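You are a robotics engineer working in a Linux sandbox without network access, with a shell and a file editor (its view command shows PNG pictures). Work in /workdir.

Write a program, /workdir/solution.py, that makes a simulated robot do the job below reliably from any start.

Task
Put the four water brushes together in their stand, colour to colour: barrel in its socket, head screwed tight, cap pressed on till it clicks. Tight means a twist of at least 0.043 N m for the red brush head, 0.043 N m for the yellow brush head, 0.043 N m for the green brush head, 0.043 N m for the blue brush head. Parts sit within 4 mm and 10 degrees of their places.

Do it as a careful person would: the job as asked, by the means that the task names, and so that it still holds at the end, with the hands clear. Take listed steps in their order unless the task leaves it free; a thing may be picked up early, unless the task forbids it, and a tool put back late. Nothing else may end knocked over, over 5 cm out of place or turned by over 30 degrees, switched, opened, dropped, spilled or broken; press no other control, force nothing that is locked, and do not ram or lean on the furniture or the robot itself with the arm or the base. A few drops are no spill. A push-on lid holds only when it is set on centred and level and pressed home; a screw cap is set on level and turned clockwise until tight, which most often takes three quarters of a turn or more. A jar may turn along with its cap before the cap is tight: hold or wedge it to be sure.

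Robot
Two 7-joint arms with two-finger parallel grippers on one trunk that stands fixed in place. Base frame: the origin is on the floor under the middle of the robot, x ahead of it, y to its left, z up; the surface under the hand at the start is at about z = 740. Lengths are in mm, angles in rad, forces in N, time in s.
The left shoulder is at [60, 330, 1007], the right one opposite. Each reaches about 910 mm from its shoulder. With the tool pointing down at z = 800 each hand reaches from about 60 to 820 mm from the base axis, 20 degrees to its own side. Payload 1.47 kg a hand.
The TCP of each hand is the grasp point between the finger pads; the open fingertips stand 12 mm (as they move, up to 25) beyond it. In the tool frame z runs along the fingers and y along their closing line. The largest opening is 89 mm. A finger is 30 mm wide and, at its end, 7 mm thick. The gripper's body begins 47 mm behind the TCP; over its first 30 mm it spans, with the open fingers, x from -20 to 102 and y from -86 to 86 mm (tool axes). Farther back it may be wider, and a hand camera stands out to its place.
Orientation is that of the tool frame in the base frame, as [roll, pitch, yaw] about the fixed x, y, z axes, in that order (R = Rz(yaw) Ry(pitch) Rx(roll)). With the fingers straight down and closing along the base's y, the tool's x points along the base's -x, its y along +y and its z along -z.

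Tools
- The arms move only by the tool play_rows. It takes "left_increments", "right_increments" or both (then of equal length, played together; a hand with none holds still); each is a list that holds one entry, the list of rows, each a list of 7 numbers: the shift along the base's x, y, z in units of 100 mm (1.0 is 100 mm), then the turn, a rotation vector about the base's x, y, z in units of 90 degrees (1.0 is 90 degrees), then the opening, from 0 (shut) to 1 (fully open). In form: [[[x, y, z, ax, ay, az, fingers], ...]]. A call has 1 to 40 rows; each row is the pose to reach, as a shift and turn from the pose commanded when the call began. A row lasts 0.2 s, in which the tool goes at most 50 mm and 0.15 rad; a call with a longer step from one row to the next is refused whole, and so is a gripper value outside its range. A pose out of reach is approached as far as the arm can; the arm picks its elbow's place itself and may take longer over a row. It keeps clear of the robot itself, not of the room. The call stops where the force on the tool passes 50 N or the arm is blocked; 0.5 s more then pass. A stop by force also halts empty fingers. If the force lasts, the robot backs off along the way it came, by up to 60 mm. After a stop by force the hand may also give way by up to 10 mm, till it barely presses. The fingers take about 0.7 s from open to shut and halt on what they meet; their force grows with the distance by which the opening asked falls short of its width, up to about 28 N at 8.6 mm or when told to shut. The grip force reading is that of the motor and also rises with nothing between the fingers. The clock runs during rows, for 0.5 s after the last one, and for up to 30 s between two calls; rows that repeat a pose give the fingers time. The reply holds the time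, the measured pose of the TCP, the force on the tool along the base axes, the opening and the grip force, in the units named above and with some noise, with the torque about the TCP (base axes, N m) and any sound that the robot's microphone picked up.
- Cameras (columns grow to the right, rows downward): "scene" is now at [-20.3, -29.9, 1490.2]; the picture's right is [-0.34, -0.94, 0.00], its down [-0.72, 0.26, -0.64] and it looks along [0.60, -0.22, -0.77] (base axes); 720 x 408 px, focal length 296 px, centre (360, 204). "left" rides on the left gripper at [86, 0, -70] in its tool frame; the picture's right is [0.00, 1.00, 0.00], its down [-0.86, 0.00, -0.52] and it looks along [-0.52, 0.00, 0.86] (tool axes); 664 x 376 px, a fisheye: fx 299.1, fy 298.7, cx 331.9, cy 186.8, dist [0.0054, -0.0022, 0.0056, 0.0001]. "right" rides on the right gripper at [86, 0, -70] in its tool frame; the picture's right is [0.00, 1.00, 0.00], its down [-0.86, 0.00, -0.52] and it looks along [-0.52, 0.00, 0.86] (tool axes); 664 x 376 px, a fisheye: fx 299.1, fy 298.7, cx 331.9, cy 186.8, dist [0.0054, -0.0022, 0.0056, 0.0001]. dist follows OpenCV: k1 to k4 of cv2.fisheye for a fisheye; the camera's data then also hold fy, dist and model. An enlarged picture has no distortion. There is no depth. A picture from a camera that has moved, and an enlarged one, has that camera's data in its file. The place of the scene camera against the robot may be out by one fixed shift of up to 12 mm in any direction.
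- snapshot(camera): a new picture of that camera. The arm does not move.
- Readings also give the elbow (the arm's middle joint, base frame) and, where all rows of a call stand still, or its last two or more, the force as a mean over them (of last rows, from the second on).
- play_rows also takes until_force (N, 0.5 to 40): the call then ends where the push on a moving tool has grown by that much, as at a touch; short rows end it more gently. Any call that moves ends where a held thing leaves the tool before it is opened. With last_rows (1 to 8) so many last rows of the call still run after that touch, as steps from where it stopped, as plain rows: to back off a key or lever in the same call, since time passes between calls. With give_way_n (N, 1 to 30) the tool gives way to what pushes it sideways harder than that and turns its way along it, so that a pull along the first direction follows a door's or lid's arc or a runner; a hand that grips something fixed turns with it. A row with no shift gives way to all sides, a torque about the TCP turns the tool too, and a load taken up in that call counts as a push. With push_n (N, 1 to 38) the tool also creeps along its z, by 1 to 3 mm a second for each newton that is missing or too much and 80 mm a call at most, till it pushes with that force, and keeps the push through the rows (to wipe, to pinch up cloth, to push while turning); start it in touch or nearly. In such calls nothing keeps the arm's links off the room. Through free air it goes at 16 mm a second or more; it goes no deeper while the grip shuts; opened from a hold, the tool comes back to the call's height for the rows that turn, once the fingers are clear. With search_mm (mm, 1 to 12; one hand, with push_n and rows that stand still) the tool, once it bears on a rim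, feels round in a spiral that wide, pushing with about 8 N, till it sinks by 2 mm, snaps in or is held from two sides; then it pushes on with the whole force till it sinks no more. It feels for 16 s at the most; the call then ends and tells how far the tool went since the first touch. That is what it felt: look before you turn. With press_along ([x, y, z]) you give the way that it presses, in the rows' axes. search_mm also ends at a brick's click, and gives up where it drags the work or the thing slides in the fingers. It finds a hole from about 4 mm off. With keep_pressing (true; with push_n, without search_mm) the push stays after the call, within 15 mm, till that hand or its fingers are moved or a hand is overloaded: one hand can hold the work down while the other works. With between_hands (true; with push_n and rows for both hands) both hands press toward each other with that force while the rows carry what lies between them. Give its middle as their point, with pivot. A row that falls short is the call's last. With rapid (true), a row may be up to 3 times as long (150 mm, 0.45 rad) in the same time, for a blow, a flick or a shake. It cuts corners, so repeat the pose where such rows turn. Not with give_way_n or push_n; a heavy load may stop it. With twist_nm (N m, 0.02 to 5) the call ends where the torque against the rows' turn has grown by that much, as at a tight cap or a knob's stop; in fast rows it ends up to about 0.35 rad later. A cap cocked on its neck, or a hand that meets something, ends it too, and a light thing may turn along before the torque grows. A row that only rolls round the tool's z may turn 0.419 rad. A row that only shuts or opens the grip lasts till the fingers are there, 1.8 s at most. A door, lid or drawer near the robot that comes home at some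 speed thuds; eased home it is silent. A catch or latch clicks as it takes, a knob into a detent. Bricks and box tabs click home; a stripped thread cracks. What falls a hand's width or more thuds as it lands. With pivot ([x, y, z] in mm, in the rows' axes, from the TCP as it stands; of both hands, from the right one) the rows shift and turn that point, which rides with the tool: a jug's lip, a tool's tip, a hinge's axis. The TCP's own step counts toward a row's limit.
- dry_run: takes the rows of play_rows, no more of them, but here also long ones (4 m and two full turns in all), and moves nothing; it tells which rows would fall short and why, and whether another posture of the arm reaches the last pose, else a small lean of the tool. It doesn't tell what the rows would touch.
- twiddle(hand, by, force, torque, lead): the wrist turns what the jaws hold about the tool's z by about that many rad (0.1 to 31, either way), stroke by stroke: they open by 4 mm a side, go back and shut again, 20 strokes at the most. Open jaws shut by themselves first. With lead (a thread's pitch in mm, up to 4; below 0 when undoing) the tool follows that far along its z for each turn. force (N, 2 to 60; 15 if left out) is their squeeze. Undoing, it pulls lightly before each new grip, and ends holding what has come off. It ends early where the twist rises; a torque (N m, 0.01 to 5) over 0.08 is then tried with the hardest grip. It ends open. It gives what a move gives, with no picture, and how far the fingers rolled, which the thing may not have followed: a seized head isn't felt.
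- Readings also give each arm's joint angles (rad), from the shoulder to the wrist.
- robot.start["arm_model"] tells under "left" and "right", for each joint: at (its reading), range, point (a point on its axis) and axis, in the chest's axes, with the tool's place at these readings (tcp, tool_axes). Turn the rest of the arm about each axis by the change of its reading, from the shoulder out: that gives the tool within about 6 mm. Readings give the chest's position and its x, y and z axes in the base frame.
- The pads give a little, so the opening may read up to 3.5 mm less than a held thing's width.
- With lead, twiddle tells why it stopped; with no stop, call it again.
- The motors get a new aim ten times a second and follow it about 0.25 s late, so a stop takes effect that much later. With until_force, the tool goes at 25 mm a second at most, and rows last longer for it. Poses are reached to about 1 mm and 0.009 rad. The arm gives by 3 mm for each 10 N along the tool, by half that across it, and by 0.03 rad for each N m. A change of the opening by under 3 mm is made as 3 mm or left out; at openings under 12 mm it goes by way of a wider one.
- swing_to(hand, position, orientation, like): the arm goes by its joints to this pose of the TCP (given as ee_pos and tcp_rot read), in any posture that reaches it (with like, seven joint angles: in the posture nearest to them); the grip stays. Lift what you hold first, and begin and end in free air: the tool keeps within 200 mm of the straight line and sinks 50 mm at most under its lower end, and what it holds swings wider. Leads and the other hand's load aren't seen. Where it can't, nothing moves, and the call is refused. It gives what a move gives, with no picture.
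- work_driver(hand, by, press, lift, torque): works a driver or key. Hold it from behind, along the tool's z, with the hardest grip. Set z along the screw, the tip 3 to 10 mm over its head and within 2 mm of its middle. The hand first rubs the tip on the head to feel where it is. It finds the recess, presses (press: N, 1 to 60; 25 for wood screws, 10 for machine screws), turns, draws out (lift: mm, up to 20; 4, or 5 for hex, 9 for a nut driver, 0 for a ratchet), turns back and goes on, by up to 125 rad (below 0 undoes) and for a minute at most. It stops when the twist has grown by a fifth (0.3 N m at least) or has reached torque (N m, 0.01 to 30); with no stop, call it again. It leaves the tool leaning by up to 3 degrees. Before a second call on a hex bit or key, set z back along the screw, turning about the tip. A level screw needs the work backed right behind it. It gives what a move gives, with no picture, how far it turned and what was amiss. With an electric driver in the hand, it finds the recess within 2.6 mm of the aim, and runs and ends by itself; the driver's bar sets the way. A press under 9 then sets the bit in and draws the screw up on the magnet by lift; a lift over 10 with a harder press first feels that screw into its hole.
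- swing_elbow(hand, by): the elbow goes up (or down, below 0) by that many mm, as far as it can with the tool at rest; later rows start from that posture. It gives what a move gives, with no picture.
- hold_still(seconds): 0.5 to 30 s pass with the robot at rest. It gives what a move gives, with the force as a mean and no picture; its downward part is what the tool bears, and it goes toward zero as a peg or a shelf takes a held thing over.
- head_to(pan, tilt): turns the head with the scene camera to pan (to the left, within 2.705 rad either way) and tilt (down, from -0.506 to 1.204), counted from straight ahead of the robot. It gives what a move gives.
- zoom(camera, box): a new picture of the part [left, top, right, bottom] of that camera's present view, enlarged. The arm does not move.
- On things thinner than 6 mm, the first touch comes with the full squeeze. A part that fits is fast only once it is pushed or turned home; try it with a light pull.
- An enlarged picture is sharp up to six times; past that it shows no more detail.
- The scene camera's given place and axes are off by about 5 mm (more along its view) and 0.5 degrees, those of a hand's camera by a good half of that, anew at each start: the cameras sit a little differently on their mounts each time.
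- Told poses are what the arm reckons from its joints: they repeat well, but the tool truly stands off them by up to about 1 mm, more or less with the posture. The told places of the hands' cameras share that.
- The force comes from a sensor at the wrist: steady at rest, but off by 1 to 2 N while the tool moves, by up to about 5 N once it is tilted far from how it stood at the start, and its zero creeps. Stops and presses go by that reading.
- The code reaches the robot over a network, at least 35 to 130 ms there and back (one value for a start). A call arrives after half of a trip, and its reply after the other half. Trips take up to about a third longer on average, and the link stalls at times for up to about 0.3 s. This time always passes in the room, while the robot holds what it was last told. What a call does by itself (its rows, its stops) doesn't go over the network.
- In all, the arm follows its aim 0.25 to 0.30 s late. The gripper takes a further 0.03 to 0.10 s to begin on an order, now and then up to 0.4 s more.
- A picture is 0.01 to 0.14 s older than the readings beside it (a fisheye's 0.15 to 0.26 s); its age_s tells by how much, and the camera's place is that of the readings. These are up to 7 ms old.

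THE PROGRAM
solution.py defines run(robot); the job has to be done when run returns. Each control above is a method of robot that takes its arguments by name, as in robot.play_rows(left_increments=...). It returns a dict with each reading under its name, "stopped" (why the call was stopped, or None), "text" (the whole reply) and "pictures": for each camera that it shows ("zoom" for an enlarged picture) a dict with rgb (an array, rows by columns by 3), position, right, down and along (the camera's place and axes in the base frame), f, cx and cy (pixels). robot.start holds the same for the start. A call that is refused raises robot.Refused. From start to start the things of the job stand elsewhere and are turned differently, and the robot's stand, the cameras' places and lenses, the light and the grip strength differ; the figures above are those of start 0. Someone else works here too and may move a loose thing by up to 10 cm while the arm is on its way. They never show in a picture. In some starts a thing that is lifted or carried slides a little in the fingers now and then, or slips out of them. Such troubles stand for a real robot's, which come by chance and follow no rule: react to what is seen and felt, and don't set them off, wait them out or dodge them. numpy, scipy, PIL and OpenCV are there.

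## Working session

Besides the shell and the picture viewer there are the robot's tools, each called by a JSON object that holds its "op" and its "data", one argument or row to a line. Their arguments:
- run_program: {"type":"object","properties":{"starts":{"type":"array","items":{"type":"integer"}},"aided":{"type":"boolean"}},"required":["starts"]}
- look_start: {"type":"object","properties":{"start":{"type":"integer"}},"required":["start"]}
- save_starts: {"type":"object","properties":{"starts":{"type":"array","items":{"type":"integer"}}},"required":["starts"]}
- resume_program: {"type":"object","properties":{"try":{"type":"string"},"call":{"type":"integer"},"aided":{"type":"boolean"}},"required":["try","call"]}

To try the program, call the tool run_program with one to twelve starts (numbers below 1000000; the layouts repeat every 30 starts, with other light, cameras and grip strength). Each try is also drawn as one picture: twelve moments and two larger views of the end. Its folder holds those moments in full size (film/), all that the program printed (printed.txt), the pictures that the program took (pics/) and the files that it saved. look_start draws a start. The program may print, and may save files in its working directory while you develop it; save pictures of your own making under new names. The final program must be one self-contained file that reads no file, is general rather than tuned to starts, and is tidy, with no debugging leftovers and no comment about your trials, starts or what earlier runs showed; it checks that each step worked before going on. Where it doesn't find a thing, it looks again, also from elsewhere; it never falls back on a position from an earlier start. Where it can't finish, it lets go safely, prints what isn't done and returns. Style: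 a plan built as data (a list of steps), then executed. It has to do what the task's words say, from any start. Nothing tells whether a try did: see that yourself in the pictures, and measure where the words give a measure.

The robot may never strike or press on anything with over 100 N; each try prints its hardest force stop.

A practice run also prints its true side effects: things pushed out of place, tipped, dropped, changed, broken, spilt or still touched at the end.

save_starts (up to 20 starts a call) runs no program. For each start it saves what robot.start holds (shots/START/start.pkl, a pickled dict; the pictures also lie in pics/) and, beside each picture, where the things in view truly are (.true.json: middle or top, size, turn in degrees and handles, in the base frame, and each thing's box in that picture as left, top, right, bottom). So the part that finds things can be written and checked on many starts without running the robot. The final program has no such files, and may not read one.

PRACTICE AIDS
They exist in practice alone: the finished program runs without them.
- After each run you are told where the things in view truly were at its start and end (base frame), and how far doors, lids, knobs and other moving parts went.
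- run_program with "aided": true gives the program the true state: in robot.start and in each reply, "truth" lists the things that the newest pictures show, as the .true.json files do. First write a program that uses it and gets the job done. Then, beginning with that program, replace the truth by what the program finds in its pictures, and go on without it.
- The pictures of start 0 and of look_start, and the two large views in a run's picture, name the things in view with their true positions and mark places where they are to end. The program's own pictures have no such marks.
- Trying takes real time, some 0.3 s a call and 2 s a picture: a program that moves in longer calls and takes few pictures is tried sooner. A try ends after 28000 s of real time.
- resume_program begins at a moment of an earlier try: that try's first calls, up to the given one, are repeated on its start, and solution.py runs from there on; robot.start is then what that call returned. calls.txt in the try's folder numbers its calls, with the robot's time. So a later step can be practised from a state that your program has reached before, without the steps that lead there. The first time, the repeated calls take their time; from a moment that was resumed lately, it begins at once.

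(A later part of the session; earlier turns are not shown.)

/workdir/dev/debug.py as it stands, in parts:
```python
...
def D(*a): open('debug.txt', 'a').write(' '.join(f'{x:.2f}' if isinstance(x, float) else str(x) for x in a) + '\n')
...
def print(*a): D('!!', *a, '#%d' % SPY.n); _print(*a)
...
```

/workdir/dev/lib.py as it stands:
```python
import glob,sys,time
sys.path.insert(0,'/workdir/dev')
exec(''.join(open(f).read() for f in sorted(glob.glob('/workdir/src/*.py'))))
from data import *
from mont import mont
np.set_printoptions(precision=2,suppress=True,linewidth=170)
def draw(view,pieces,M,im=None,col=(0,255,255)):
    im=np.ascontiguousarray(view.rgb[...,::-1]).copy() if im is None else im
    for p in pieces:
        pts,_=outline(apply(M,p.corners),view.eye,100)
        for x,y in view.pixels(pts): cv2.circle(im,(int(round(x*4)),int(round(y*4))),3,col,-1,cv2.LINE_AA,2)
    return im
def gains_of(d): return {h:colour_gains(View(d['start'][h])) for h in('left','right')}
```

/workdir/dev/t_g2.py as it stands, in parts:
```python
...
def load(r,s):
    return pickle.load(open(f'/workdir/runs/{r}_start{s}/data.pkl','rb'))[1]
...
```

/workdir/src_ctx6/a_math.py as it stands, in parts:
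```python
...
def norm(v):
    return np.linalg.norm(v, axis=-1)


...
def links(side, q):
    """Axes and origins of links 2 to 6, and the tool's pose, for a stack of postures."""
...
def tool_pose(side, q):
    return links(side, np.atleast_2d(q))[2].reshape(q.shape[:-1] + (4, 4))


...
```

```bash
cd /workdir; cat > dev/t_sw2.py <<'E'
from rp import *
np.set_printoptions(precision=2,suppress=True,linewidth=220)
N=0;rows=[];ALL=[]
for f in sorted(glob.glob('/workdir/runs/0[23]*/data.pkl')):
    try: D=pickle.load(open(f,'rb'))
    except Exception as e: continue
    SW=D[0] if isinstance(D,tuple) else D
    for i,s in enumerate(SW):
        if len(s)!=6: continue
        h,ok,qs,like,got,ld=s; N+=1
        ALL.append((f.split('/')[-2],i,h,ok,qs[h=='right'],like,got,qs[h!='right'],ld))
        if ok and np.abs(got-like).max()>0.12:
            e1=links(h,like[None])[1]; e2=links(h,got[None])[1]
            print(f.split('/')[-2],i,h,'like',like,'d',got-like,'elb',e1[1][0].round(),(e2[1][0]-e1[1][0]).round(),'wr',e1[3][0].round(),'tcp err',norm(tool_pose(h,like)[:3,3]-tool_pose(h,got)[:3,3]).round())
print(N); pickle.dump(ALL,open('allsw.pkl','wb'))
E
cd dev; python3 t_sw2.py
```

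```text
032_start1 2 left like [-0.62  0.08 -0.27  1.88  0.41  1.21 -0.31] d [-0.13 -0.    0.13  0.   -0.01 -0.    0.01] elb [ 111.  277. 1295.] [-2. -2. -0.] wr [ 329.    7. 1238.] tcp err 1.0
032_start1 3 left like [-0.58  0.03 -0.4   2.04  0.62  1.13 -1.79] d [-0.23 -0.    0.23  0.   -0.   -0.   -0.  ] elb [  95.  282. 1299.] [-1. -1.  0.] wr [ 282.   -0. 1206.] tcp err 0.0
032_start1 20 right like [ 2.37  0.06 -2.08  2.04  0.2   1.33  0.66] d [-0.15  0.02  0.14 -0.    0.02  0.   -0.02] elb [  98. -303. 1301.] [-1.  6. -0.] wr [ 427. -209. 1224.] tcp err 1.0
032_start1 39 right like [-0.61  0.06  0.43  2.12 -0.43  0.48  0.66] d [ 0.12 -0.   -0.12 -0.01  0.01  0.   -0.  ] elb [ 126. -350. 1297.] [ 1.  2. -0.] wr [ 447. -407. 1166.] tcp err 3.0
032_start2 3 left like [-0.65  0.03 -0.33  2.03  0.62  1.13 -1.79] d [-0.18  0.    0.18  0.   -0.   -0.    0.  ] elb [  96.  281. 1298.] [-1. -1. -0.] wr [ 282.   -1. 1206.] tcp err 1.0
032_start2 46 right like [-0.2  -0.02  0.39  2.17  0.52  1.    0.86] d [ 0.15  0.   -0.16  0.   -0.   -0.   -0.  ] elb [ 105. -319. 1301.] [-0. -1.  0.] wr [ 429. -259. 1180.] tcp err 1.0
032_start2 103 right like [-1.31 -0.95  0.85  1.92  0.4   1.34  1.79] d [ 0.17  0.14 -0.02  0.02 -0.18 -0.06  0.14] elb [  42. -110. 1206.] [-25. -34.  29.] wr [ 339. -208. 1366.] tcp err 1.0
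032_start2 113 right like [-0.28  0.06  0.11  2.11 -0.4   0.49  0.66] d [-0.15  0.01  0.16 -0.   -0.02  0.01  0.02] elb [ 130. -344. 1296.] [ 1. -3. -0.] wr [ 451. -399. 1166.] tcp err 2.0
032_start3 74 right like [-1.06  0.09  2.37  2.55 -0.66  1.11  2.55] d [ 0.14  0.02 -0.13  0.   -0.02  0.01  0.02] elb [  86. -302. 1302.] [ 6. -2. -0.] wr [ 141.  -38. 1078.] tcp err 1.0
032_start5 86 right like [ 0.02 -0.05  0.04  2.14  0.95 -0.05 -0.56] d [-0.13  0.    0.13 -0.01  0.06  0.01 -0.05] elb [  97. -327. 1302.] [ 1.  2. -0.] wr [ 432. -308. 1201.] tcp err 1.0
032_start5 110 left like [-0.34  0.09  0.19  2.1   0.16  0.42 -0.28] d [ 0.13 -0.   -0.13 -0.    0.02  0.01 -0.01] elb [ 136.  314. 1294.] [ 1.  3. -0.] wr [ 457.  267. 1159.] tcp err 1.0
032_start5 200 right like [-0.65  0.04  0.55  2.13 -0.49  0.52  0.79] d [ 0.27 -0.01 -0.27  0.    0.02 -0.01 -0.02] elb [ 122. -343. 1298.] [0. 4. 0.] wr [ 448. -373. 1169.] tcp err 2.0
032_start5 204 right like [-1.48  0.24  2.36  2.24 -0.22  1.02 -2.74] d [ 0.13  0.03 -0.11 -0.   -0.05  0.01  0.04] elb [ 100. -360. 1301.] [10. -8. -3.] wr [ 298.  -85. 1207.] tcp err 0.0
032_start9 63 right like [ 1.18  0.06  0.05  2.55 -1.88  0.55  1.81] d [-0.23  0.    0.22  0.   -0.02  0.01  0.01] elb [  84. -265. 1297.] [ 4. -2.  0.] wr [ 164.  -37. 1042.] tcp err 2.0
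032_start9 142 right like [-0.9  -0.01  1.77  1.81 -0.23  1.22  1.11] d [ 0.1  -0.04 -0.12 -0.    0.04 -0.   -0.03] elb [  92. -288. 1300.] [-7.  7. -0.] wr [ 319.  -20. 1295.] tcp err 1.0
035_start10 4 left like [-0.78 -0.12 -0.12  2.2   0.61  1.06 -1.73] d [ 0.13 -0.   -0.12  0.   -0.02 -0.01  0.02] elb [  68.  313. 1304.] [-3. -2. -0.] wr [ 278.   51. 1203.] tcp err 1.0
035_start10 27 right like [ 2.62  0.61 -2.14  2.79 -2.15 -0.25  2.08] d [-0.    0.02 -0.02  0.03  0.11 -0.01 -0.13] elb [ -44. -219. 1263.] [-3.  2. -2.] wr [ 256. -205. 1081.] tcp err 1.0
035_start10 28 right like [ 2.62  0.61 -2.17  2.8  -2.1  -0.25  2.67] d [-0.01  0.03 -0.01  0.04  0.15 -0.02 -0.16] elb [ -43. -221. 1264.] [-5.  5. -4.] wr [ 257. -215. 1081.] tcp err 1.0
035_start10 180 right like [-0.65  0.04  0.55  2.13 -0.49  0.52  0.79] d [ 0.28 -0.01 -0.29  0.    0.02 -0.01 -0.02] elb [ 122. -343. 1298.] [0. 4. 0.] wr [ 448. -373. 1169.] tcp err 1.0
035_start11 88 right like [ 0.2  -0.02  0.36  1.89 -0.7   0.73  0.43] d [ 0.19  0.   -0.19 -0.   -0.01  0.    0.01] elb [  98. -303. 1301.] [ 1. -1. -0.] wr [ 395. -117. 1275.] tcp err 1.0
035_start11 134 right like [ 0.36  0.    0.03  2.06  0.15  1.07 -0.09] d [ 0.37 -0.   -0.37  0.   -0.   -0.01  0.01] elb [ 109. -309. 1300.] [-1. -0.  0.] wr [ 422. -179. 1207.] tcp err 0.0
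035_start11 140 left like [-1.27  0.03  0.29  2.39 -0.01  0.72  2.17] d [ 0.17  0.   -0.17 -0.    0.    0.   -0.  ] elb [  92.  279. 1298.] [ 2. -0. -0.] wr [ 252.   43. 1093.] tcp err 1.0
035_start11 142 left like [-1.45  0.05  0.25  2.43  0.62  0.72 -0.6 ] d [ 0.14 -0.   -0.14  0.    0.01  0.   -0.01] elb [  81.  266. 1297.] [ 2.  1. -0.] wr [ 180.   14. 1074.] tcp err 0.0
035_start11 144 left like [-1.76  0.01  0.67  2.35  0.76  0.77 -0.64] d [ 0.35  0.   -0.35 -0.    0.    0.01 -0.01] elb [  83.  280. 1299.] [ 1. -1. -0.] wr [ 220.   17. 1110.] tcp err 1.0
035_start11 145 left like [-1.87  0.05  0.85  2.14  0.44  0.91  0.78] d [ 0.12 -0.   -0.13 -0.    0.01  0.01 -0.01] elb [  84.  272. 1298.] [2. 1. 0.] wr [ 258.   -3. 1167.] tcp err 0.0
035_start11 166 right like [-0.04 -0.02  0.35  2.4  -0.35  0.49  0.93] d [ 0.35  0.   -0.35  0.   -0.02 -0.    0.02] elb [ 103. -313. 1301.] [ 1. -2. -0.] wr [ 381. -224. 1106.] tcp err 1.0
035_start11 225 right like [ 0.31  0.03 -0.11  2.12 -0.96  0.95  0.75] d [ 0.19  0.   -0.2   0.    0.01 -0.01 -0.01] elb [ 120. -316. 1298.] [-1.  1.  0.] wr [ 442. -249. 1176.] tcp err 0.0
035_start11 250 right like [ 1.45  0.12 -0.54  2.08 -0.45  0.93 -0.91] d [-0.13 -0.01  0.13 -0.   -0.03  0.01  0.02] elb [  97. -254. 1292.] [ 4. -2.  0.] wr [ 304.   -3. 1160.] tcp err 1.0
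035_start11 251 right like [ 1.43  0.17 -0.62  1.93 -0.23  0.99 -1.79] d [-0.13 -0.01  0.14 -0.   -0.03  0.01  0.02] elb [ 103. -244. 1289.] [ 5. -3.  0.] wr [ 339.   -2. 1195.] tcp err 1.0
035_start11 258 left like [-0.45  0.05  0.32  2.09  0.54  0.63 -1.04] d [ 0.18 -0.   -0.19  0.    0.02  0.   -0.01] elb [ 126.  316. 1297.] [0. 3. 0.] wr [ 454.  275. 1177.] tcp err 0.0
035_start12 21 right like [-0.51 -0.38  1.36  2.7   2.49 -0.16 -1.6 ] d [ 0.03  0.    0.01  0.03 -0.13  0.    0.16] elb [  -2. -237. 1283.] [-2. -2.  0.] wr [ 228. -124. 1043.] tcp err 0.0
035_start12 169 right like [-0.84  0.03  0.73  2.15 -0.48  0.52  0.79] d [ 0.33 -0.   -0.32  0.    0.01 -0.   -0.01] elb [ 118. -342. 1299.] [ 1.  3. -0.] wr [ 443. -372. 1169.] tcp err 1.0
035_start12 202 right like [-0.61  0.07  0.55  2.1  -0.53  0.55  0.85] d [ 0.12 -0.01 -0.13  0.    0.02 -0.   -0.01] elb [ 129. -345. 1296.] [-1.  3.  0.] wr [ 457. -360. 1171.] tcp err 2.0
035_start12 257 right like [-0.24  0.03  0.11  2.15 -0.43  0.5   0.72] d [-0.14  0.    0.14 -0.   -0.    0.    0.  ] elb [ 120. -339. 1298.] [-0. -1.  0.] wr [ 444. -382. 1168.] tcp err 1.0
035_start12 291 right like [-0.77  0.09  0.62  2.09 -0.49  0.51  0.72] d [ 0.18 -0.01 -0.18  0.    0.03 -0.01 -0.02] elb [ 130. -356. 1295.] [1. 4. 0.] wr [ 454. -401. 1168.] tcp err 2.0
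035_start12 326 right like [-0.3   0.07  0.17  2.1  -0.44  0.51  0.72] d [-0.16  0.01  0.17 -0.01 -0.02  0.01  0.01] elb [ 131. -343. 1296.] [ 0. -3. -0.] wr [ 455. -385. 1168.] tcp err 1.0
035_start12 394 right like [-0.79  0.04  0.97  2.18 -0.29  0.42  0.41] d [ 0.14 -0.   -0.14 -0.    0.01 -0.   -0.01] elb [ 119. -328. 1299.] [-0.  2. -0.] wr [ 436. -265. 1161.] tcp err 1.0
035_start13 84 left like [-0.5   0.04  0.04  2.04  1.    0.52 -1.59] d [ 0.2   0.   -0.2  -0.    0.    0.01 -0.  ] elb [ 116.  301. 1298.] [ 1.  2. -0.] wr [ 417.  149. 1201.] tcp err 1.0
035_start13 98 left like [-1.27  0.06  0.42  1.87  0.17  1.08  2.17] d [ 0.27 -0.   -0.28  0.    0.02  0.   -0.02] elb [ 100.  273. 1296.] [3. 3. 0.] wr [ 328.   11. 1248.] tcp err 0.0
035_start13 120 left like [-0.86  0.05 -0.1   2.16  0.58  0.87 -0.  ] d [ 0.19  0.   -0.19  0.    0.02  0.01 -0.02] elb [ 100.  275. 1297.] [2. 2. 0.] wr [ 283.   11. 1154.] tcp err 1.0
035_start14 40 left like [-0.11  0.06 -0.97  2.09  1.24  0.71 -1.62] d [-0.18 -0.01  0.19 -0.   -0.02 -0.01  0.01] elb [ 103.  282. 1298.] [-3. -3. -0.] wr [ 254.  -14. 1182.] tcp err 2.0
035_start15 41 right like [ 0.99 -0.11 -0.05  2.6  -0.78  0.52  1.6 ] d [-0.14  0.    0.14  0.    0.02 -0.01 -0.01] elb [  73. -314. 1304.] [-3.  3. -0.] wr [ 230.  -96. 1079.] tcp err 1.0
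035_start16 29 right like [ 1.9  -0.01 -0.94  2.2  -0.68  1.1   0.77] d [-0.23  0.    0.23  0.    0.   -0.    0.  ] elb [  91. -290. 1300.] [-1.  0.  0.] wr [ 276.  -25. 1164.] tcp err 1.0
035_start16 73 right like [ 0.74 -0.03 -0.02  2.14  1.25 -0.17 -0.48] d [-0.24  0.    0.24 -0.01  0.03  0.   -0.03] elb [  94. -300. 1301.] [-0.  2. -0.] wr [ 344.  -79. 1191.] tcp err 1.0
035_start16 79 right like [ 1.08 -0.02 -0.46  2.51  1.08 -0.1  -0.07] d [-0.17  0.01  0.17 -0.01  0.04  0.01 -0.04] elb [ 100. -304. 1301.] [ 1.  2. -0.] wr [ 316. -145. 1074.] tcp err 1.0
035_start16 80 right like [ 1.03 -0.02 -0.55  2.32  0.97  0.26  0.17] d [-0.21  0.    0.21 -0.    0.01  0.   -0.  ] elb [ 103. -311. 1301.] [-0.  1. -0.] wr [ 374. -167. 1129.] tcp err 1.0
035_start16 81 right like [ 0.99 -0.03 -0.62  2.18  0.86  0.54  0.38] d [-0.23  0.    0.23 -0.    0.02  0.01 -0.01] elb [ 105. -318. 1301.] [-0.  2. -0.] wr [ 411. -199. 1177.] tcp err 1.0
035_start16 82 right like [ 0.96 -0.03 -0.68  2.07  0.78  0.75  0.53] d [-0.26  0.    0.25  0.    0.02  0.01 -0.01] elb [ 105. -323. 1301.] [-1.  2.  0.] wr [ 432. -228. 1213.] tcp err 1.0
035_start16 83 right like [ 0.94 -0.03 -0.72  2.    0.73  0.89  0.63] d [-0.27  0.    0.26  0.    0.01  0.   -0.01] elb [ 105. -326. 1301.] [-1.  2.  0.] wr [ 442. -250. 1236.] tcp err 1.0
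035_start16 84 right like [ 0.92 -0.04 -0.73  1.96  0.7   0.97  0.69] d [-0.27  0.01  0.26 -0.    0.01  0.01 -0.  ] elb [ 105. -329. 1301.] [-1.  3.  0.] wr [ 447. -263. 1251.] tcp err 1.0
035_start16 85 right like [ 0.91 -0.04 -0.74  1.94  0.68  1.02  0.73] d [-0.27  0.01  0.26  0.    0.01  0.01 -0.  ] elb [ 105. -330. 1301.] [-0.  3. -0.] wr [ 449. -272. 1260.] tcp err 1.0
035_start16 86 right like [ 0.9  -0.03 -0.75  1.92  0.66  1.05  0.76] d [-0.27  0.    0.26  0.    0.01  0.   -0.01] elb [ 106. -330. 1301.] [-1.  3.  0.] wr [ 451. -277. 1265.] tcp err 1.0
035_start16 87 right like [ 0.89 -0.04 -0.75  1.91  0.66  1.06  0.77] d [-0.27  0.    0.26  0.    0.02 -0.   -0.01] elb [ 105. -331. 1301.] [-1.  3.  0.] wr [ 451. -280. 1268.] tcp err 1.0
035_start16 88 right like [ 0.89 -0.04 -0.75  1.91  0.65  1.07  0.77] d [-0.27  0.01  0.26 -0.01  0.01  0.01 -0.01] elb [ 105. -331. 1301.] [ 1.  4. -0.] wr [ 452. -282. 1270.] tcp err 1.0
035_start16 89 right like [ 0.88 -0.03 -0.75  1.9   0.65  1.09  0.78] d [-0.26  0.01  0.26  0.    0.02  0.   -0.02] elb [ 106. -330. 1301.] [-0.  3.  0.] wr [ 453. -283. 1271.] tcp err 2.0
035_start16 90 right like [ 0.88 -0.03 -0.75  1.9   0.65  1.09  0.78] d [-0.26  0.01  0.26  0.01  0.01  0.   -0.01] elb [ 106. -331. 1301.] [-1.  3.  0.] wr [ 453. -283. 1271.] tcp err 2.0
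035_start16 91 right like [ 0.88 -0.03 -0.75  1.9   0.65  1.09  0.78] d [-0.26  0.    0.26  0.    0.02  0.   -0.01] elb [ 106. -331. 1301.] [-1.  2.  0.] wr [ 452. -284. 1271.] tcp err 1.0
035_start16 92 right like [ 0.88 -0.04 -0.75  1.9   0.65  1.09  0.78] d [-0.26  0.01  0.26  0.    0.01  0.   -0.01] elb [ 105. -331. 1301.] [-1.  3.  0.] wr [ 452. -285. 1271.] tcp err 1.0
035_start16 93 right like [ 0.88 -0.04 -0.75  1.9   0.65  1.09  0.78] d [-0.26  0.01  0.26  0.    0.01  0.   -0.01] elb [ 105. -331. 1301.] [-1.  3.  0.] wr [ 452. -285. 1272.] tcp err 1.0
035_start16 94 right like [ 0.88 -0.04 -0.75  1.9   0.65  1.09  0.78] d [-0.26  0.01  0.26  0.    0.01  0.   -0.01] elb [ 105. -331. 1301.] [-1.  3.  0.] wr [ 452. -285. 1272.] tcp err 1.0
035_start16 95 right like [ 0.88 -0.04 -0.75  1.9   0.65  1.09  0.78] d [-0.26  0.01  0.26  0.    0.01  0.   -0.01] elb [ 105. -331. 1301.] [-1.  3.  0.] wr [ 452. -285. 1272.] tcp err 1.0
035_start16 96 right like [ 0.88 -0.04 -0.75  1.9   0.65  1.09  0.78] d [-0.26  0.01  0.26  0.    0.01  0.   -0.01] elb [ 105. -331. 1301.] [-1.  3.  0.] wr [ 452. -285. 1272.] tcp err 1.0
035_start16 97 right like [ 0.88 -0.04 -0.75  1.9   0.65  1.09  0.78] d [-0.26  0.01  0.26  0.    0.01  0.   -0.01] elb [ 105. -331. 1301.] [-1.  3.  0.] wr [ 452. -285. 1272.] tcp err 1.0
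035_start16 98 right like [ 0.88 -0.04 -0.75  1.9   0.65  1.09  0.78] d [-0.26  0.01  0.26  0.    0.01  0.   -0.01] elb [ 105. -331. 1301.] [-1.  3.  0.] wr [ 452. -285. 1272.] tcp err 1.0
035_start16 99 right like [ 0.88 -0.04 -0.75  1.9   0.65  1.09  0.78] d [-0.26  0.01  0.26  0.    0.01  0.   -0.01] elb [ 105. -331. 1301.] [-1.  3.  0.] wr [ 452. -285. 1272.] tcp err 1.0
035_start16 100 right like [ 0.88 -0.04 -0.75  1.9   0.65  1.09  0.78] d [-0.26  0.01  0.26  0.    0.01  0.   -0.01] elb [ 105. -331. 1301.] [-1.  3.  0.] wr [ 452. -285. 1272.] tcp err 1.0
035_start16 101 right like [ 0.88 -0.04 -0.75  1.9   0.65  1.09  0.78] d [-0.26  0.01  0.26  0.    0.01  0.   -0.01] elb [ 105. -331. 1301.] [-1.  3.  0.] wr [ 452. -285. 1272.] tcp err 1.0
035_start16 102 right like [ 0.88 -0.04 -0.75  1.9   0.65  1.09  0.78] d [-0.26  0.01  0.26  0.    0.01  0.   -0.01] elb [ 105. -331. 1301.] [-1.  3.  0.] wr [ 452. -285. 1272.] tcp err 1.0
035_start16 103 right like [ 0.88 -0.04 -0.75  1.9   0.65  1.09  0.78] d [-0.26  0.01  0.26  0.    0.01  0.   -0.01] elb [ 105. -331. 1301.] [-1.  3.  0.] wr [ 452. -285. 1272.] tcp err 1.0
035_start16 104 right like [ 0.88 -0.04 -0.75  1.9   0.65  1.09  0.78] d [-0.26  0.01  0.26  0.    0.01  0.   -0.01] elb [ 105. -331. 1301.] [-1.  3.  0.] wr [ 452. -285. 1272.] tcp err 1.0
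035_start16 105 right like [ 0.88 -0.04 -0.75  1.9   0.65  1.09  0.78] d [-0.26  0.01  0.26  0.    0.01  0.   -0.01] elb [ 105. -331. 1301.] [-1.  3.  0.] wr [ 452. -285. 1272.] tcp err 1.0
035_start16 106 right like [ 0.88 -0.04 -0.75  1.9   0.65  1.09  0.78] d [-0.26  0.01  0.26  0.    0.01  0.   -0.01] elb [ 105. -331. 1301.] [-1.  3.  0.] wr [ 452. -285. 1272.] tcp err 1.0
035_start16 107 right like [ 0.88 -0.04 -0.75  1.9   0.65  1.09  0.78] d [-0.26  0.01  0.26  0.    0.01  0.   -0.01] elb [ 105. -331. 1301.] [-1.  3.  0.] wr [ 452. -285. 1272.] tcp err 1.0
035_start16 108 right like [ 0.88 -0.04 -0.75  1.9   0.65  1.09  0.78] d [-0.26  0.01  0.26  0.    0.01  0.   -0.01] elb [ 105. -331. 1301.] [-1.  3.  0.] wr [ 452. -285. 1272.] tcp err 1.0
035_start16 109 right like [ 0.88 -0.04 -0.75  1.9   0.65  1.09  0.78] d [-0.26  0.01  0.26  0.    0.01  0.   -0.01] elb [ 105. -331. 1301.] [-1.  3.  0.] wr [ 452. -285. 1272.] tcp err 1.0
035_start16 110 right like [ 0.88 -0.04 -0.75  1.9   0.65  1.09  0.78] d [-0.26  0.01  0.26  0.    0.01  0.   -0.01] elb [ 105. -331. 1301.] [-1.  3.  0.] wr [ 452. -285. 1272.] tcp err 1.0
035_start16 111 right like [ 0.88 -0.04 -0.75  1.9   0.65  1.09  0.78] d [-0.26  0.01  0.26  0.    0.01  0.   -0.01] elb [ 105. -331. 1301.] [-1.  3.  0.] wr [ 452. -285. 1272.] tcp err 1.0
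035_start16 112 right like [ 0.88 -0.04 -0.75  1.9   0.65  1.09  0.78] d [-0.26  0.01  0.26  0.    0.01  0.   -0.01] elb [ 105. -331. 1301.] [-1.  3.  0.] wr [ 452. -285. 1272.] tcp err 1.0
035_start16 113 right like [ 0.88 -0.04 -0.75  1.9   0.65  1.09  0.78] d [-0.26  0.01  0.26  0.    0.01  0.   -0.01] elb [ 105. -331. 1301.] [-1.  3.  0.] wr [ 452. -285. 1272.] tcp err 1.0
035_start16 114 right like [ 0.88 -0.04 -0.75  1.9   0.65  1.09  0.78] d [-0.26  0.01  0.26  0.    0.01  0.   -0.01] elb [ 105. -331. 1301.] [-1.  3.  0.] wr [ 452. -285. 1272.] tcp err 1.0
035_start16 115 right like [ 0.88 -0.04 -0.75  1.9   0.65  1.09  0.78] d [-0.26  0.01  0.26  0.    0.01  0.   -0.01] elb [ 105. -331. 1301.] [-1.  3.  0.] wr [ 452. -285. 1272.] tcp err 1.0
035_start16 116 right like [ 0.88 -0.04 -0.75  1.9   0.65  1.09  0.78] d [-0.26  0.01  0.26  0.    0.01  0.   -0.01] elb [ 105. -331. 1301.] [-1.  3.  0.] wr [ 452. -285. 1272.] tcp err 1.0
035_start16 122 right like [-0.03  0.04  0.72  2.39 -0.04  0.73  0.72] d [ 0.13 -0.   -0.13 -0.    0.   -0.   -0.  ] elb [ 112. -297. 1298.] [-0.  1. -0.] wr [ 328. -110. 1093.] tcp err 1.0
035_start16 136 right like [ 0.47  0.09  0.65  2.4  -0.74  1.05  2.42] d [ 0.15 -0.01 -0.15  0.    0.01 -0.01 -0.01] elb [ 105. -271. 1295.] [-4.  1.  0.] wr [ 212.  -20. 1075.] tcp err 0.0
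035_start2 3 left like [-0.65  0.03 -0.33  2.03  0.62  1.13 -1.79] d [-0.17 -0.    0.18  0.   -0.01 -0.01  0.  ] elb [  96.  281. 1298.] [-1. -1.  0.] wr [ 282.   -1. 1206.] tcp err 0.0
035_start2 107 left like [-1.16 -0.02  0.86  2.55 -1.01  0.68  2.11] d [ 0.2   0.01 -0.2  -0.   -0.01  0.    0.01] elb [ 107.  321. 1301.] [-0. -2. -0.] wr [ 355.  242. 1064.] tcp err 1.0
035_start5 119 left like [-1.36  0.05  0.18  2.26  0.69  0.97 -0.51] d [ 0.2   0.   -0.2  -0.    0.01  0.01 -0.  ] elb [  83.  268. 1297.] [ 3.  1. -0.] wr [ 201.  -14. 1123.] tcp err 1.0
035_start5 120 left like [-1.3  -0.04  0.29  2.18  0.32  1.04  0.88] d [ 0.22  0.   -0.22  0.   -0.01 -0.    0.01] elb [  85.  296. 1302.] [-2. -1.  0.] wr [ 260.   16. 1182.] tcp err 1.0
035_start5 139 right like [-0.11  0.09  0.04  2.1   0.1   0.41 -0.16] d [-0.13  0.    0.13 -0.   -0.04  0.    0.04] elb [ 137. -337. 1294.] [ 0. -3. -0.] wr [ 460. -362. 1158.] tcp err 1.0
035_start5 180 right like [-0.65  0.04  0.55  2.13 -0.49  0.52  0.79] d [ 0.27 -0.   -0.27  0.    0.02 -0.01 -0.01] elb [ 122. -343. 1298.] [ 1.  3. -0.] wr [ 448. -373. 1169.] tcp err 1.0
035_start5 309 right like [-0.38  0.13  0.33  2.02 -0.53  0.56  0.85] d [ 0.12 -0.   -0.13 -0.    0.04 -0.   -0.03] elb [ 146. -346. 1291.] [ 1.  4. -0.] wr [ 476. -358. 1171.] tcp err 2.0
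035_start6 56 right like [ 0.94  0.09 -0.1   1.97 -0.3   1.16 -1.23] d [-0.13  0.    0.14 -0.01 -0.01  0.01  0.01] elb [ 111. -270. 1294.] [ 3. -1. -0.] wr [ 338.  -18. 1201.] tcp err 1.0
035_start7 35 right like [ 0.43  0.09  0.77  2.47 -1.2   0.73  2.17] d [ 0.12 -0.01 -0.13  0.    0.01 -0.02 -0.01] elb [ 104. -270. 1295.] [-4.  1.  0.] wr [ 185.  -23. 1059.] tcp err 2.0
035_start7 58 right like [ 1.4  -0.07 -0.44  2.13 -0.3   1.24 -0.91] d [-0.12  0.    0.12 -0.    0.01 -0.   -0.01] elb [  87. -306. 1302.] [-2.  2.  0.] wr [ 280.  -28. 1208.] tcp err 1.0
035_start7 83 right like [ 1.16  0.07 -0.17  2.15 -0.65  0.93  0.4 ] d [-0.13 -0.    0.13 -0.   -0.01  0.01  0.01] elb [  96. -268. 1296.] [ 2. -1.  0.] wr [ 272.    0. 1153.] tcp err 1.0
035_start7 86 right like [ 0.48  0.06 -0.01  1.9   0.28  1.13 -2.58] d [ 0.15  0.   -0.15 -0.    0.01  0.   -0.01] elb [ 123. -298. 1296.] [-1.  3. -0.] wr [ 433. -144. 1237.] tcp err 1.0
035_start7 91 right like [ 1.27  0.05 -0.24  2.15 -0.65  0.97  0.55] d [-0.21  0.    0.21 -0.   -0.01  0.01  0.01] elb [  91. -272. 1297.] [ 3. -1. -0.] wr [ 260.    3. 1159.] tcp err 1.0
035_start7 92 right like [ 1.33 -0.14 -0.39  2.03 -0.25  1.37 -0.98] d [-0.12  0.01  0.11 -0.    0.02 -0.   -0.01] elb [  81. -327. 1304.] [-4.  4.  0.] wr [ 283.  -43. 1267.] tcp err 0.0
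035_start8 3 left like [-0.5   0.02 -0.48  2.04  0.62  1.13 -1.79] d [-0.17 -0.    0.17 -0.   -0.01 -0.    0.  ] elb [  95.  283. 1299.] [-1. -1. -0.] wr [ 282.    1. 1206.] tcp err 1.0
035_start8 53 right like [-0.67  0.03  0.89  2.17 -0.33  0.43  0.47] d [ 0.12 -0.   -0.12 -0.    0.    0.    0.  ] elb [ 119. -325. 1299.] [ 1.  1. -0.] wr [ 434. -251. 1162.] tcp err 1.0
035_start8 122 right like [ 0.52  0.33 -0.06  2.03 -0.31  0.56  0.78] d [-0.2   0.33 -0.19 -0.39  0.57 -0.09 -0.86] elb [ 188. -261. 1267.] [ 85. -14. -60.] wr [ 455. -131. 1079.] tcp err 236.0
035_start8 185 right like [ 0.11  0.03 -0.02  2.14  0.46  0.52 -0.79] d [-0.12 -0.    0.12  0.    0.01 -0.01 -0.01] elb [ 121. -325. 1298.] [-0. -1.  0.] wr [ 446. -296. 1169.] tcp err 1.0
035_start8 186 right like [ 0.66  0.   -0.86  2.2   0.26  0.42 -0.41] d [-0.81 -0.    0.81 -0.   -0.01  0.    0.01] elb [ 112. -340. 1300.] [ 0. -1. -0.] wr [ 428. -404. 1161.] tcp err 1.0
035_start8 294 left like [-0.21  0.1  -0.1   2.07  0.37  0.48 -0.6 ] d [-0.12 -0.    0.12  0.   -0.02 -0.01  0.01] elb [ 137.  308. 1294.] [-1. -3.  0.] wr [ 448.  207. 1165.] tcp err 0.0
035_start8 333 right like [-0.03  0.03 -0.24  2.16  0.34  0.45 -0.53] d [-0.34 -0.    0.34  0.01 -0.02 -0.01  0.01] elb [ 119. -344. 1299.] [-1. -2.  0.] wr [ 431. -431. 1163.] tcp err 1.0
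035_start8 367 right like [-0.6   0.05  0.54  2.12 -0.52  0.54  0.85] d [ 0.24 -0.   -0.25  0.    0.02 -0.01 -0.02] elb [ 124. -341. 1298.] [0. 3. 0.] wr [ 451. -355. 1171.] tcp err 2.0
036_start10 4 left like [-0.78 -0.12 -0.12  2.2   0.61  1.06 -1.73] d [ 0.13 -0.   -0.13  0.   -0.01 -0.01  0.01] elb [  68.  313. 1304.] [-3. -3. -0.] wr [ 278.   51. 1203.] tcp err 0.0
036_start10 86 right like [-0.58 -0.36  1.31  2.69  2.5  -0.12 -1.73] d [-0.01  0.01 -0.02 -0.02  0.1  -0.   -0.14] elb [  12. -237. 1286.] [ 3. -1.  1.] wr [ 254. -145. 1049.] tcp err 1.0
036_start17 52 left like [-1.49 -0.09  0.62  2.16  0.69  1.06 -1.73] d [ 0.14  0.01 -0.13 -0.   -0.01 -0.01  0.01] elb [  92.  317. 1303.] [-3. -3.  0.] wr [ 306.   57. 1203.] tcp err 2.0
036_start17 236 right like [-0.45  0.04  0.35  2.13 -0.47  0.52  0.79] d [ 0.19 -0.   -0.19  0.    0.   -0.    0.  ] elb [ 122. -340. 1298.] [ 0.  2. -0.] wr [ 448. -369. 1169.] tcp err 0.0
036_start18 2 left like [-0.92 -0.06 -0.02  2.11  0.54  0.9  -0.78] d [ 0.17 -0.   -0.17  0.   -0.01 -0.01  0.01] elb [  81.  301. 1303.] [-2. -2.  0.] wr [ 283.   28. 1213.] tcp err 1.0
036_start18 31 right like [ 0.43  0.03  0.61  2.48 -1.12  0.6   1.98] d [ 0.23 -0.   -0.23  0.    0.01 -0.01 -0.01] elb [  95. -281. 1298.] [-2.  1. -0.] wr [ 226.  -50. 1069.] tcp err 1.0
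036_start18 103 right like [-0.58  0.05  1.56  2.15 -0.86  1.06  1.72] d [ 0.04  0.16  0.02 -0.02 -0.14  0.12  0.08] elb [ 101. -294. 1300.] [ 38. -21.  -6.] wr [ 279.  -18. 1175.] tcp err 0.0
036_start18 120 right like [-0.61 -0.18  1.62  2.55  2.15  0.02 -1.86] d [ 0.02 -0.05 -0.01  0.02 -0.1   0.04  0.14] elb [  44. -255. 1295.] [-13.   7.  -3.] wr [ 214.  -64. 1054.] tcp err 1.0
036_start19 106 left like [-1.08  0.01  0.27  2.    0.39  1.09  1.14] d [ 0.33 -0.   -0.33  0.   -0.   -0.   -0.  ] elb [  98.  289. 1299.] [0. 1. 0.] wr [ 337.   43. 1223.] tcp err 1.0
036_start19 107 left like [-1.17 -0.03  0.42  1.96  0.25  1.17  1.73] d [ 0.46  0.   -0.45  0.   -0.02 -0.    0.01] elb [  95.  303. 1301.] [-3. -2.  0.] wr [ 349.   65. 1255.] tcp err 1.0
036_start21 73 right like [ 0.28 -0.   -0.09  2.38 -0.47  0.17  0.63] d [ 0.29 -0.   -0.28 -0.   -0.02  0.    0.02] elb [ 111. -320. 1300.] [-0. -0.  0.] wr [ 399. -265. 1107.] tcp err 1.0
036_start21 160 left like [-0.22  0.57  0.17  1.31 -0.38  1.37 -1.23] d [-0.44 -0.23 -0.27  0.68  1.18 -0.6  -0.54] elb [ 258.  295. 1227.] [-85. -59.  39.] wr [ 607.  271. 1202.] tcp err 257.0
036_start22 25 left like [-1.25  0.06  0.54  2.46 -1.74  0.94  1.78] d [ 0.25 -0.01 -0.25  0.   -0.   -0.01  0.01] elb [ 105.  278. 1297.] [3. 4. 0.] wr [ 311.  111. 1066.] tcp err 1.0
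036_start22 66 right like [ 0.61 -0.03 -0.14  2.05  0.23  1.21 -0.17] d [-0.36 -0.    0.36  0.    0.01 -0.   -0.01] elb [ 100. -311. 1301.] [-2.  3.  0.] wr [ 405. -156. 1223.] tcp err 1.0
036_start22 93 right like [ 0.49 -0.06  0.42  1.97 -0.21  1.25 -1.42] d [ 0.2   0.01 -0.19 -0.01 -0.01  0.01  0.01] elb [  76. -297. 1302.] [ 4. -1. -0.] wr [ 290.  -22. 1260.] tcp err 0.0
036_start23 98 right like [-0.74 -0.01  1.06  2.69 -1.    0.99  0.88] d [ 0.16  0.01 -0.17 -0.   -0.    0.    0.01] elb [ 108. -311. 1300.] [ 2. -2. -0.] wr [ 318. -245. 1027.] tcp err 1.0
036_start23 117 right like [-0.48 -0.02  1.02  2.62 -1.6   0.52  2.3 ] d [ 0.17  0.01 -0.17 -0.    0.    0.01 -0.  ] elb [  99. -300. 1301.] [ 2. -2. -0.] wr [ 309. -179. 1046.] tcp err 1.0
036_start23 118 right like [-0.58 -0.07  0.92  2.19 -1.46  0.11  2.24] d [ 0.16  0.01 -0.15 -0.   -0.01  0.02  0.  ] elb [  92. -301. 1301.] [ 1. -4.  0.] wr [ 405. -197. 1179.] tcp err 1.0
036_start24 63 left like [-1.67  0.07  0.58  2.27  0.87  0.91 -0.48] d [ 0.15 -0.   -0.16 -0.    0.02  0.01 -0.02] elb [  82.  262. 1296.] [ 3.  1. -0.] wr [ 227.   -1. 1115.] tcp err 1.0
036_start24 64 left like [-1.83  0.    0.9   2.17  0.54  0.96  0.98] d [ 0.43  0.   -0.43 -0.    0.    0.   -0.  ] elb [  91.  287. 1300.] [ 0. -0. -0.] wr [ 285.   25. 1170.] tcp err 1.0
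036_start24 99 left like [ 0.89  1.55 -1.84  1.6   0.83  0.56  1.28] d [ 0.06 -0.33  0.22  0.05 -0.7  -0.15  0.41] elb [ 284.  525. 1028.] [-22.  -3.  83.] wr [ 583.  367. 1122.] tcp err 1.0
036_start25 94 left like [-1.03  0.07  0.07  2.21  0.67  0.83  0.53] d [ 0.15  0.   -0.15 -0.01  0.01  0.01 -0.01] elb [ 100.  270. 1296.] [ 3.  1. -0.] wr [ 279.   16. 1131.] tcp err 1.0
036_start26 29 right like [-0.09  0.06  0.52  2.33 -0.07  1.05 -1.07] d [-0.13  0.    0.13  0.   -0.01 -0.    0.01] elb [ 124. -310. 1297.] [ 0. -2.  0.] wr [ 389. -182. 1104.] tcp err 1.0
036_start26 59 right like [ 0.49 -0.07  0.15  2.12 -0.53  0.85  0.66] d [-0.19 -0.    0.18  0.    0.02 -0.01 -0.01] elb [  83. -309. 1303.] [-2.  3. -0.] wr [ 358. -110. 1214.] tcp err 1.0
036_start8 3 left like [-0.5   0.02 -0.48  2.04  0.62  1.13 -1.79] d [-0.17 -0.    0.17 -0.   -0.01 -0.    0.  ] elb [  95.  283. 1299.] [-1. -1. -0.] wr [ 282.    1. 1206.] tcp err 1.0
036_start8 57 right like [ 0.19 -0.02  0.05  2.09 -0.84  0.48  2.16] d [ 0.19  0.   -0.18 -0.   -0.01  0.01  0.  ] elb [ 105. -318. 1301.] [ 1. -1. -0.] wr [ 433. -237. 1206.] tcp err 1.0
036_start8 80 right like [ 0.24  0.27  0.78  2.08 -1.49  0.35  1.19] d [-0.08  0.16 -0.2  -0.21  0.53  0.07 -0.62] elb [ 162. -268. 1280.] [ 54.  -9. -25.] wr [ 306.   10. 1119.] tcp err 206.0
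036_start8 106 right like [-0.13  0.46  1.05  1.99 -1.24  1.22  0.78] d [-0.05 -0.04  0.03  0.08  0.01 -0.12  0.26] elb [ 218. -304. 1258.] [-11.  -5.   7.] wr [ 378.  -23. 1121.] tcp err 25.0
036_start8 175 right like [-0.16  0.06  1.03  2.51 -1.28  0.52  1.98] d [ 0.13 -0.01 -0.13  0.    0.   -0.01 -0.  ] elb [ 111. -293. 1298.] [-2.  2.  0.] wr [ 269.  -90. 1059.] tcp err 1.0
038_start0 32 right like [ 1.17  0.01 -0.97  1.88 -0.22  1.39 -0.39] d [-0.15  0.    0.15 -0.   -0.    0.    0.  ] elb [ 113. -316. 1300.] [ 1.  0. -0.] wr [ 456. -248. 1267.] tcp err 1.0
038_start0 34 right like [ 1.29  0.11 -1.1   2.04  0.04  1.31 -0.53] d [-0.12 -0.03  0.13  0.   -0.02 -0.01  0.03] elb [ 120. -288. 1295.] [ 1. -7.  1.] wr [ 451. -233. 1192.] tcp err 1.0
038_start0 77 right like [-0.61  0.06  0.43  2.12 -0.43  0.48  0.66] d [ 0.14 -0.   -0.13  0.    0.01 -0.01  0.  ] elb [ 126. -350. 1297.] [ 1.  2. -0.] wr [ 447. -407. 1166.] tcp err 3.0
038_start0 82 right like [ 0.14 -0.06 -0.23  2.56 -0.75  0.97  2.36] d [-0.12  0.    0.12  0.    0.   -0.01 -0.  ] elb [  94. -338. 1303.] [0. 2. 0.] wr [ 361. -360. 1076.] tcp err 0.0
038_start18 2 left like [-0.92 -0.06 -0.02  2.11  0.54  0.9  -0.78] d [ 0.17 -0.   -0.17  0.   -0.01 -0.    0.01] elb [  81.  301. 1303.] [-2. -2. -0.] wr [ 283.   28. 1214.] tcp err 1.0
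038_start18 27 right like [ 1.26 -0.08 -1.09  2.02 -0.27  1.42 -0.32] d [-0.13  0.02  0.12  0.    0.02 -0.   -0.02] elb [ 104. -344. 1301.] [-1.  5.  0.] wr [ 443. -279. 1236.] tcp err 1.0
038_start18 94 right like [-0.96 -0.02  2.03  2.13 -0.58  1.31  1.36] d [-0.24  0.    0.24 -0.    0.    0.    0.  ] elb [  82. -279. 1299.] [ 2. -0. -0.] wr [ 243.    9. 1179.] tcp err 1.0
038_start23 15 right like [ 1.26  0.05 -0.36  2.06 -0.91  1.29  0.86] d [-0.13 -0.    0.13 -0.   -0.01  0.01  0.  ] elb [  97. -274. 1297.] [ 2. -1. -0.] wr [ 305.  -13. 1188.] tcp err 1.0
038_start23 48 right like [ 1.04  0.06 -0.57  2.06 -0.25  0.88 -2.04] d [-0.25 -0.    0.25 -0.01 -0.02  0.01  0.01] elb [ 115. -292. 1297.] [ 3. -3. -0.] wr [ 414. -144. 1187.] tcp err 1.0
038_start27 25 right like [-1.8  -1.13  1.65  1.92  1.26  1.35  0.93] d [-0.    0.09  0.11  0.02 -0.13 -0.36 -0.89] elb [ 170.  -82. 1129.] [-2. -9. 19.] wr [ 502. -187. 1084.] tcp err 50.0
038_start27 81 left like [-2.15 -0.05  1.34  2.41 -0.32  0.98 -1.95] d [ 0.16  0.02 -0.16  0.   -0.02 -0.    0.01] elb [ 104.  303. 1300.] [-4. -3.  0.] wr [ 297.   90. 1099.] tcp err 1.0
038_start27 82 left like [-2.07 -0.08  1.56  2.07 -0.01  1.03 -2.04] d [-0.01 -0.11 -0.02  0.    0.13  0.   -0.1 ] elb [ 117.  325. 1299.] [15. 26. -4.] wr [ 407.  151. 1204.] tcp err 1.0
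038_start27 102 left like [-0.51 -1.19  0.5   2.03 -0.02  1.21 -1.61] d [ 0.45  0.22 -0.04 -0.03 -0.44  0.11  0.36] elb [-150.  477. 1159.] [  -3. -111.   53.] wr [  94.  528. 1406.] tcp err 1.0
038_start27 134 right like [ 0.11 -0.02  0.51  2.48 -0.67  0.72  1.92] d [ 0.14  0.01 -0.18 -0.01  0.02 -0.04 -0.08] elb [  96. -300. 1301.] [ 5. -2. -0.] wr [ 323. -144. 1083.] tcp err 10.0
038_start28 31 right like [ 0.97 -0.   -0.47  2.31 -0.13  0.58  1.55] d [ 0.56 -0.   -0.56 -0.   -0.    0.    0.  ] elb [ 106. -305. 1300.] [ 0. -0. -0.] wr [ 374. -160. 1126.] tcp err 1.0
038_start28 43 right like [-1.22 -0.05  2.16  2.4  -0.53  0.85  2.11] d [ 0.13 -0.02 -0.13 -0.    0.02 -0.01 -0.01] elb [  86. -274. 1298.] [-4.  4. -0.] wr [ 258.  -50. 1089.] tcp err 1.0
038_start28 58 right like [-1.27 -0.23  2.55  2.35 -0.62  1.11  2.49] d [ 0.13 -0.02 -0.13  0.01  0.03 -0.02 -0.02] elb [  56. -217. 1282.] [-10.   2.  -1.] wr [ 155.   23. 1046.] tcp err 1.0
038_start29 76 left like [-1.26  0.29  0.34  2.12  0.99  0.8  -0.87] d [ 0.11 -0.03 -0.12  0.05  0.06 -0.09 -0.39] elb [ 117.  210. 1273.] [ 4. 11.  4.] wr [ 305.  -11. 1075.] tcp err 24.0
038_start29 114 right like [-0.19 -1.39  0.43  2.31  0.08  1.8  -0.21] d [ 0.44  0.3  -0.09 -0.01 -0.23 -0.04  0.44] elb [-211. -257. 1107.] [  37. -117.   79.] wr [  32. -172. 1347.] tcp err 32.0
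038_start8 3 left like [-0.5   0.02 -0.48  2.04  0.62  1.13 -1.79] d [-0.17  0.    0.17 -0.   -0.    0.   -0.  ] elb [  95.  283. 1299.] [-1. -1. -0.] wr [ 282.    1. 1206.] tcp err 0.0
038_start8 50 right like [-0.11 -0.03  0.18  2.14  0.49  1.05 -0.53] d [ 0.13  0.   -0.13 -0.   -0.    0.    0.  ] elb [ 103. -325. 1302.] [ 1. -1. -0.] wr [ 436. -303. 1195.] tcp err 1.0
038_start8 69 right like [ 0.02  0.01  0.87  2.44 -0.92  0.74  0.64] d [ 0.13 -0.   -0.13  0.    0.   -0.   -0.01] elb [  97. -289. 1300.] [-0.  0. -0.] wr [ 270.  -71. 1085.] tcp err 1.0
038_start8 71 right like [ 0.09  0.05  0.76  2.19 -1.25  1.12  2.21] d [-0.14  0.01  0.14 -0.   -0.    0.01  0.  ] elb [ 108. -289. 1298.] [ 2. -2. -0.] wr [ 316.  -48. 1150.] tcp err 1.0
6664
```

```bash
cd /workdir; cat > dev/t_sw3.py <<'E'
from rp import *
np.set_printoptions(precision=2,suppress=True,linewidth=220)
A=pickle.load(open('allsw.pkl','rb'))
rows=[]
for run,i,h,ok,q0,like,got,oth,ld in A:
    if not ok: continue
    e1=links(h,like[None])[1]; e2=links(h,got[None])[1]
    te=norm(tool_pose(h,like)[:3,3]-tool_pose(h,got)[:3,3])
    if te>8 and 'start29' not in run: continue
    rows.append((norm(e2[1][0]-e1[1][0]),*like,*e1[1][0],h=='left'))
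R=np.array(rows)
print(len(R),np.percentile(R[:,0],[50,90,99,99.9]))
for lo,hi in((-2.1,-1.3),(-1.3,-1.1),(-1.1,-1.0),(-1.0,-.9),(-.9,-.5),(-.5,.5),(.5,.9),(.9,1.1),(1.1,1.3),(1.3,2.1)):
    m=(R[:,2]>lo)&(R[:,2]<=hi); print(lo,hi,m.sum(),np.sort(R[m,0])[::-1][:8].round())
print(R[(R[:,2]<-1.0)|(R[:,2]>1.3)].round(2)[:45])
E
cd dev; python3 t_sw3.py
```

```text
6526 [ 2.45 10.65 18.96 30.04]
-2.1 -1.3 35 [146.  21.  14.  11.  11.  11.  10.  10.]
-1.3 -1.1 44 [123.  30.  23.  22.  21.  20.  18.  17.]
-1.1 -1.0 36 [22. 22. 20. 19. 19. 18. 17. 17.]
-1.0 -0.9 58 [51. 25. 25. 24. 17. 16. 15. 15.]
-0.9 -0.5 1681 [24. 20. 20. 20. 19. 19. 19. 19.]
-0.5 0.5 3134 [44. 30. 30. 24. 20. 20. 19. 19.]
0.5 0.9 980 [21. 21. 21. 20. 20. 20. 19. 19.]
0.9 1.1 287 [21. 21. 20. 20. 20. 19. 19. 19.]
1.1 1.3 190 [22. 21. 21. 20. 20. 20. 20. 19.]
1.3 2.1 81 [86. 29. 21. 21. 20. 20. 20. 20.]
[[   1.09    2.76   -1.31   -1.81    0.85   -0.92    2.12   -2.61  344.97 -388.64 1069.93    0.  ]
 [  15.94    1.46    1.34   -1.98    2.      1.27    1.89    0.98  139.04  -56.61 1094.27    0.  ]
 [  16.26    0.82    1.5    -1.82    1.41    1.39    2.03    2.49  296.24 -151.87 1039.68    0.  ]
 [   1.4    -2.09   -1.08    1.63    1.76    0.98    1.66    2.67  233.88 -130.21 1142.85    0.  ]
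 [   2.74   -2.42   -1.31    1.62    1.43    0.98    2.08    2.55  308.37 -182.47 1078.78    0.  ]
 [  10.81   -2.06   -1.4     1.4     1.68    1.26    1.94    2.67  239.7  -100.18 1066.12    0.  ]
 [  13.04   -1.55   -1.3     1.16    2.09    1.22    1.79    1.42  103.17  -52.67 1106.16    0.  ]
 [   6.23   -1.68   -1.03    1.66    1.94    1.1     1.12   -0.27  138.56  -83.64 1154.44    0.  ]
 [   7.03   -1.72   -1.18    1.33    1.94    0.9     0.9     0.59  151.24  -74.5  1129.47    0.  ]
 [   0.38   -2.1    -1.38    1.74    1.59    0.94    0.96    1.29  250.8  -106.23 1053.09    0.  ]
 [  18.56    1.6     1.47   -2.04    1.98    1.38    2.02    0.98   99.48  -39.78 1060.07    0.  ]
 [  11.9     0.63    1.49   -1.83    1.1     1.49    2.06    2.61  325.52 -200.62 1043.94    0.  ]
 [  16.57    1.03    1.46   -2.      1.24    1.73    2.06    1.23  250.15 -107.68 1061.98    0.  ]
 [   4.88    0.56    1.31   -1.54    1.51    1.05    2.11    2.67  328.14 -224.55 1081.73    0.  ]
 [   9.88   -2.03   -1.05    1.39    2.24    1.06    1.38    2.55  217.93 -129.32 1159.95    0.  ]
 [   9.99   -2.31   -1.31    1.44    1.8     1.18    1.86    2.67  287.7  -156.58 1088.75    0.  ]
 [  19.51   -0.77    1.34    1.98    2.14   -1.45    1.81   -1.48  294.72 -490.9  1094.29    0.  ]
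 [  18.81   -1.45   -1.05    0.81    2.21    1.06    1.57    1.28   69.02  -91.62 1185.05    0.  ]
 [   5.89   -2.03   -1.32    1.41    2.      1.4     1.93    2.74  231.85 -100.87 1088.07    0.  ]
 [   9.99   -2.32   -1.21    1.49    1.59    1.25    2.1     1.18  284.65 -166.16 1113.29    0.  ]
 [  13.5    -2.25   -1.19    1.36    1.63    1.32    1.99    0.53  269.09 -154.6  1125.83    0.  ]
 [   7.29   -1.84   -1.15    1.31    1.78    1.1     1.71   -0.22  178.92  -90.87 1138.45    0.  ]
 [   4.74   -2.33   -1.05    1.85    1.39    0.89    1.65    2.67  276.66 -174.82 1139.59    0.  ]
 [   7.26   -0.26    1.36    1.46    0.97   -1.02    1.94   -2.36  351.24 -354.04 1063.62    0.  ]
 [   7.99   -0.26    1.35    1.47    0.98   -1.03    1.94   -2.36  350.49 -354.23 1067.28    0.  ]
 [   3.35   -2.     -1.13    1.39    1.45    0.86    1.65    1.9   216.05 -114.46 1140.41    0.  ]
 [   2.41   -2.53   -1.33    1.61    1.14    1.09    2.02    2.55  323.17 -208.21 1074.21    0.  ]
 [  15.27   -1.53   -1.03    1.21    1.77    1.32    1.67    0.32   99.34  -87.07 1174.47    0.  ]
 [  13.83   -2.02   -1.23    1.22    1.5     1.38    2.16    0.53  222.15 -108.11 1121.37    0.  ]
 [   5.83   -1.69   -1.37    1.77    2.41    1.29    0.55    0.41  144.72  -48.84 1055.75    0.  ]
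 [   0.69   -2.15   -1.18    1.89    1.49    0.5     1.18    1.48  252.29 -124.52 1104.01    0.  ]
 [  12.6     1.03    1.33   -1.5     1.29    1.02    2.13    2.61  251.94 -112.71 1074.47    0.  ]
 [   7.96    0.73    1.42   -1.48    0.92    1.03    2.3     2.61  311.97 -176.47 1046.31    0.  ]
 [  14.51    0.77    1.45   -1.67    1.36    1.18    2.24    2.61  305.33 -166.09 1046.42    0.  ]
 [  15.43   -1.46   -1.1     1.19    1.83    1.19    1.9     0.98   79.48  -73.94 1157.53    0.  ]
 [   5.12   -1.65   -1.05    1.72    2.04    1.2     1.25    0.88  132.46  -77.12 1146.31    0.  ]
 [  10.78   -1.64   -1.36    1.45    1.97    1.11    1.98    2.61  132.18  -49.28 1074.77    0.  ]
 [   0.9    -1.45   -1.03    1.37    2.26    1.45    1.33    1.3    81.59  -79.62 1166.52    0.  ]
 [  13.31    0.84    1.36   -1.66    1.4     1.24    1.91    2.55  289.84 -152.47 1072.28    0.  ]
 [  14.74    0.95    1.42   -1.73    1.32    1.36    1.99    2.74  270.77 -126.35 1059.05    0.  ]
 [  18.15    0.62    1.31   -1.82    1.77    1.76    1.55   -1.16  316.6   452.29 1095.35    1.  ]
 [  15.69    1.21    1.42   -2.23    2.52    1.48    1.97   -1.79  200.4   581.64 1081.61    1.  ]
 [   2.      1.4     1.47   -2.33    2.64    1.4     1.95   -1.73  148.07  607.08 1070.86    1.  ]
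 [  21.9    -1.37   -1.01    0.86    2.42    1.52    1.11   -0.73   53.26  -96.42 1191.39    0.  ]
 [   0.48   -1.78   -1.39    1.74    1.97    2.14    0.82   -1.04  171.82  -57.58 1050.45    0.  ]]
```

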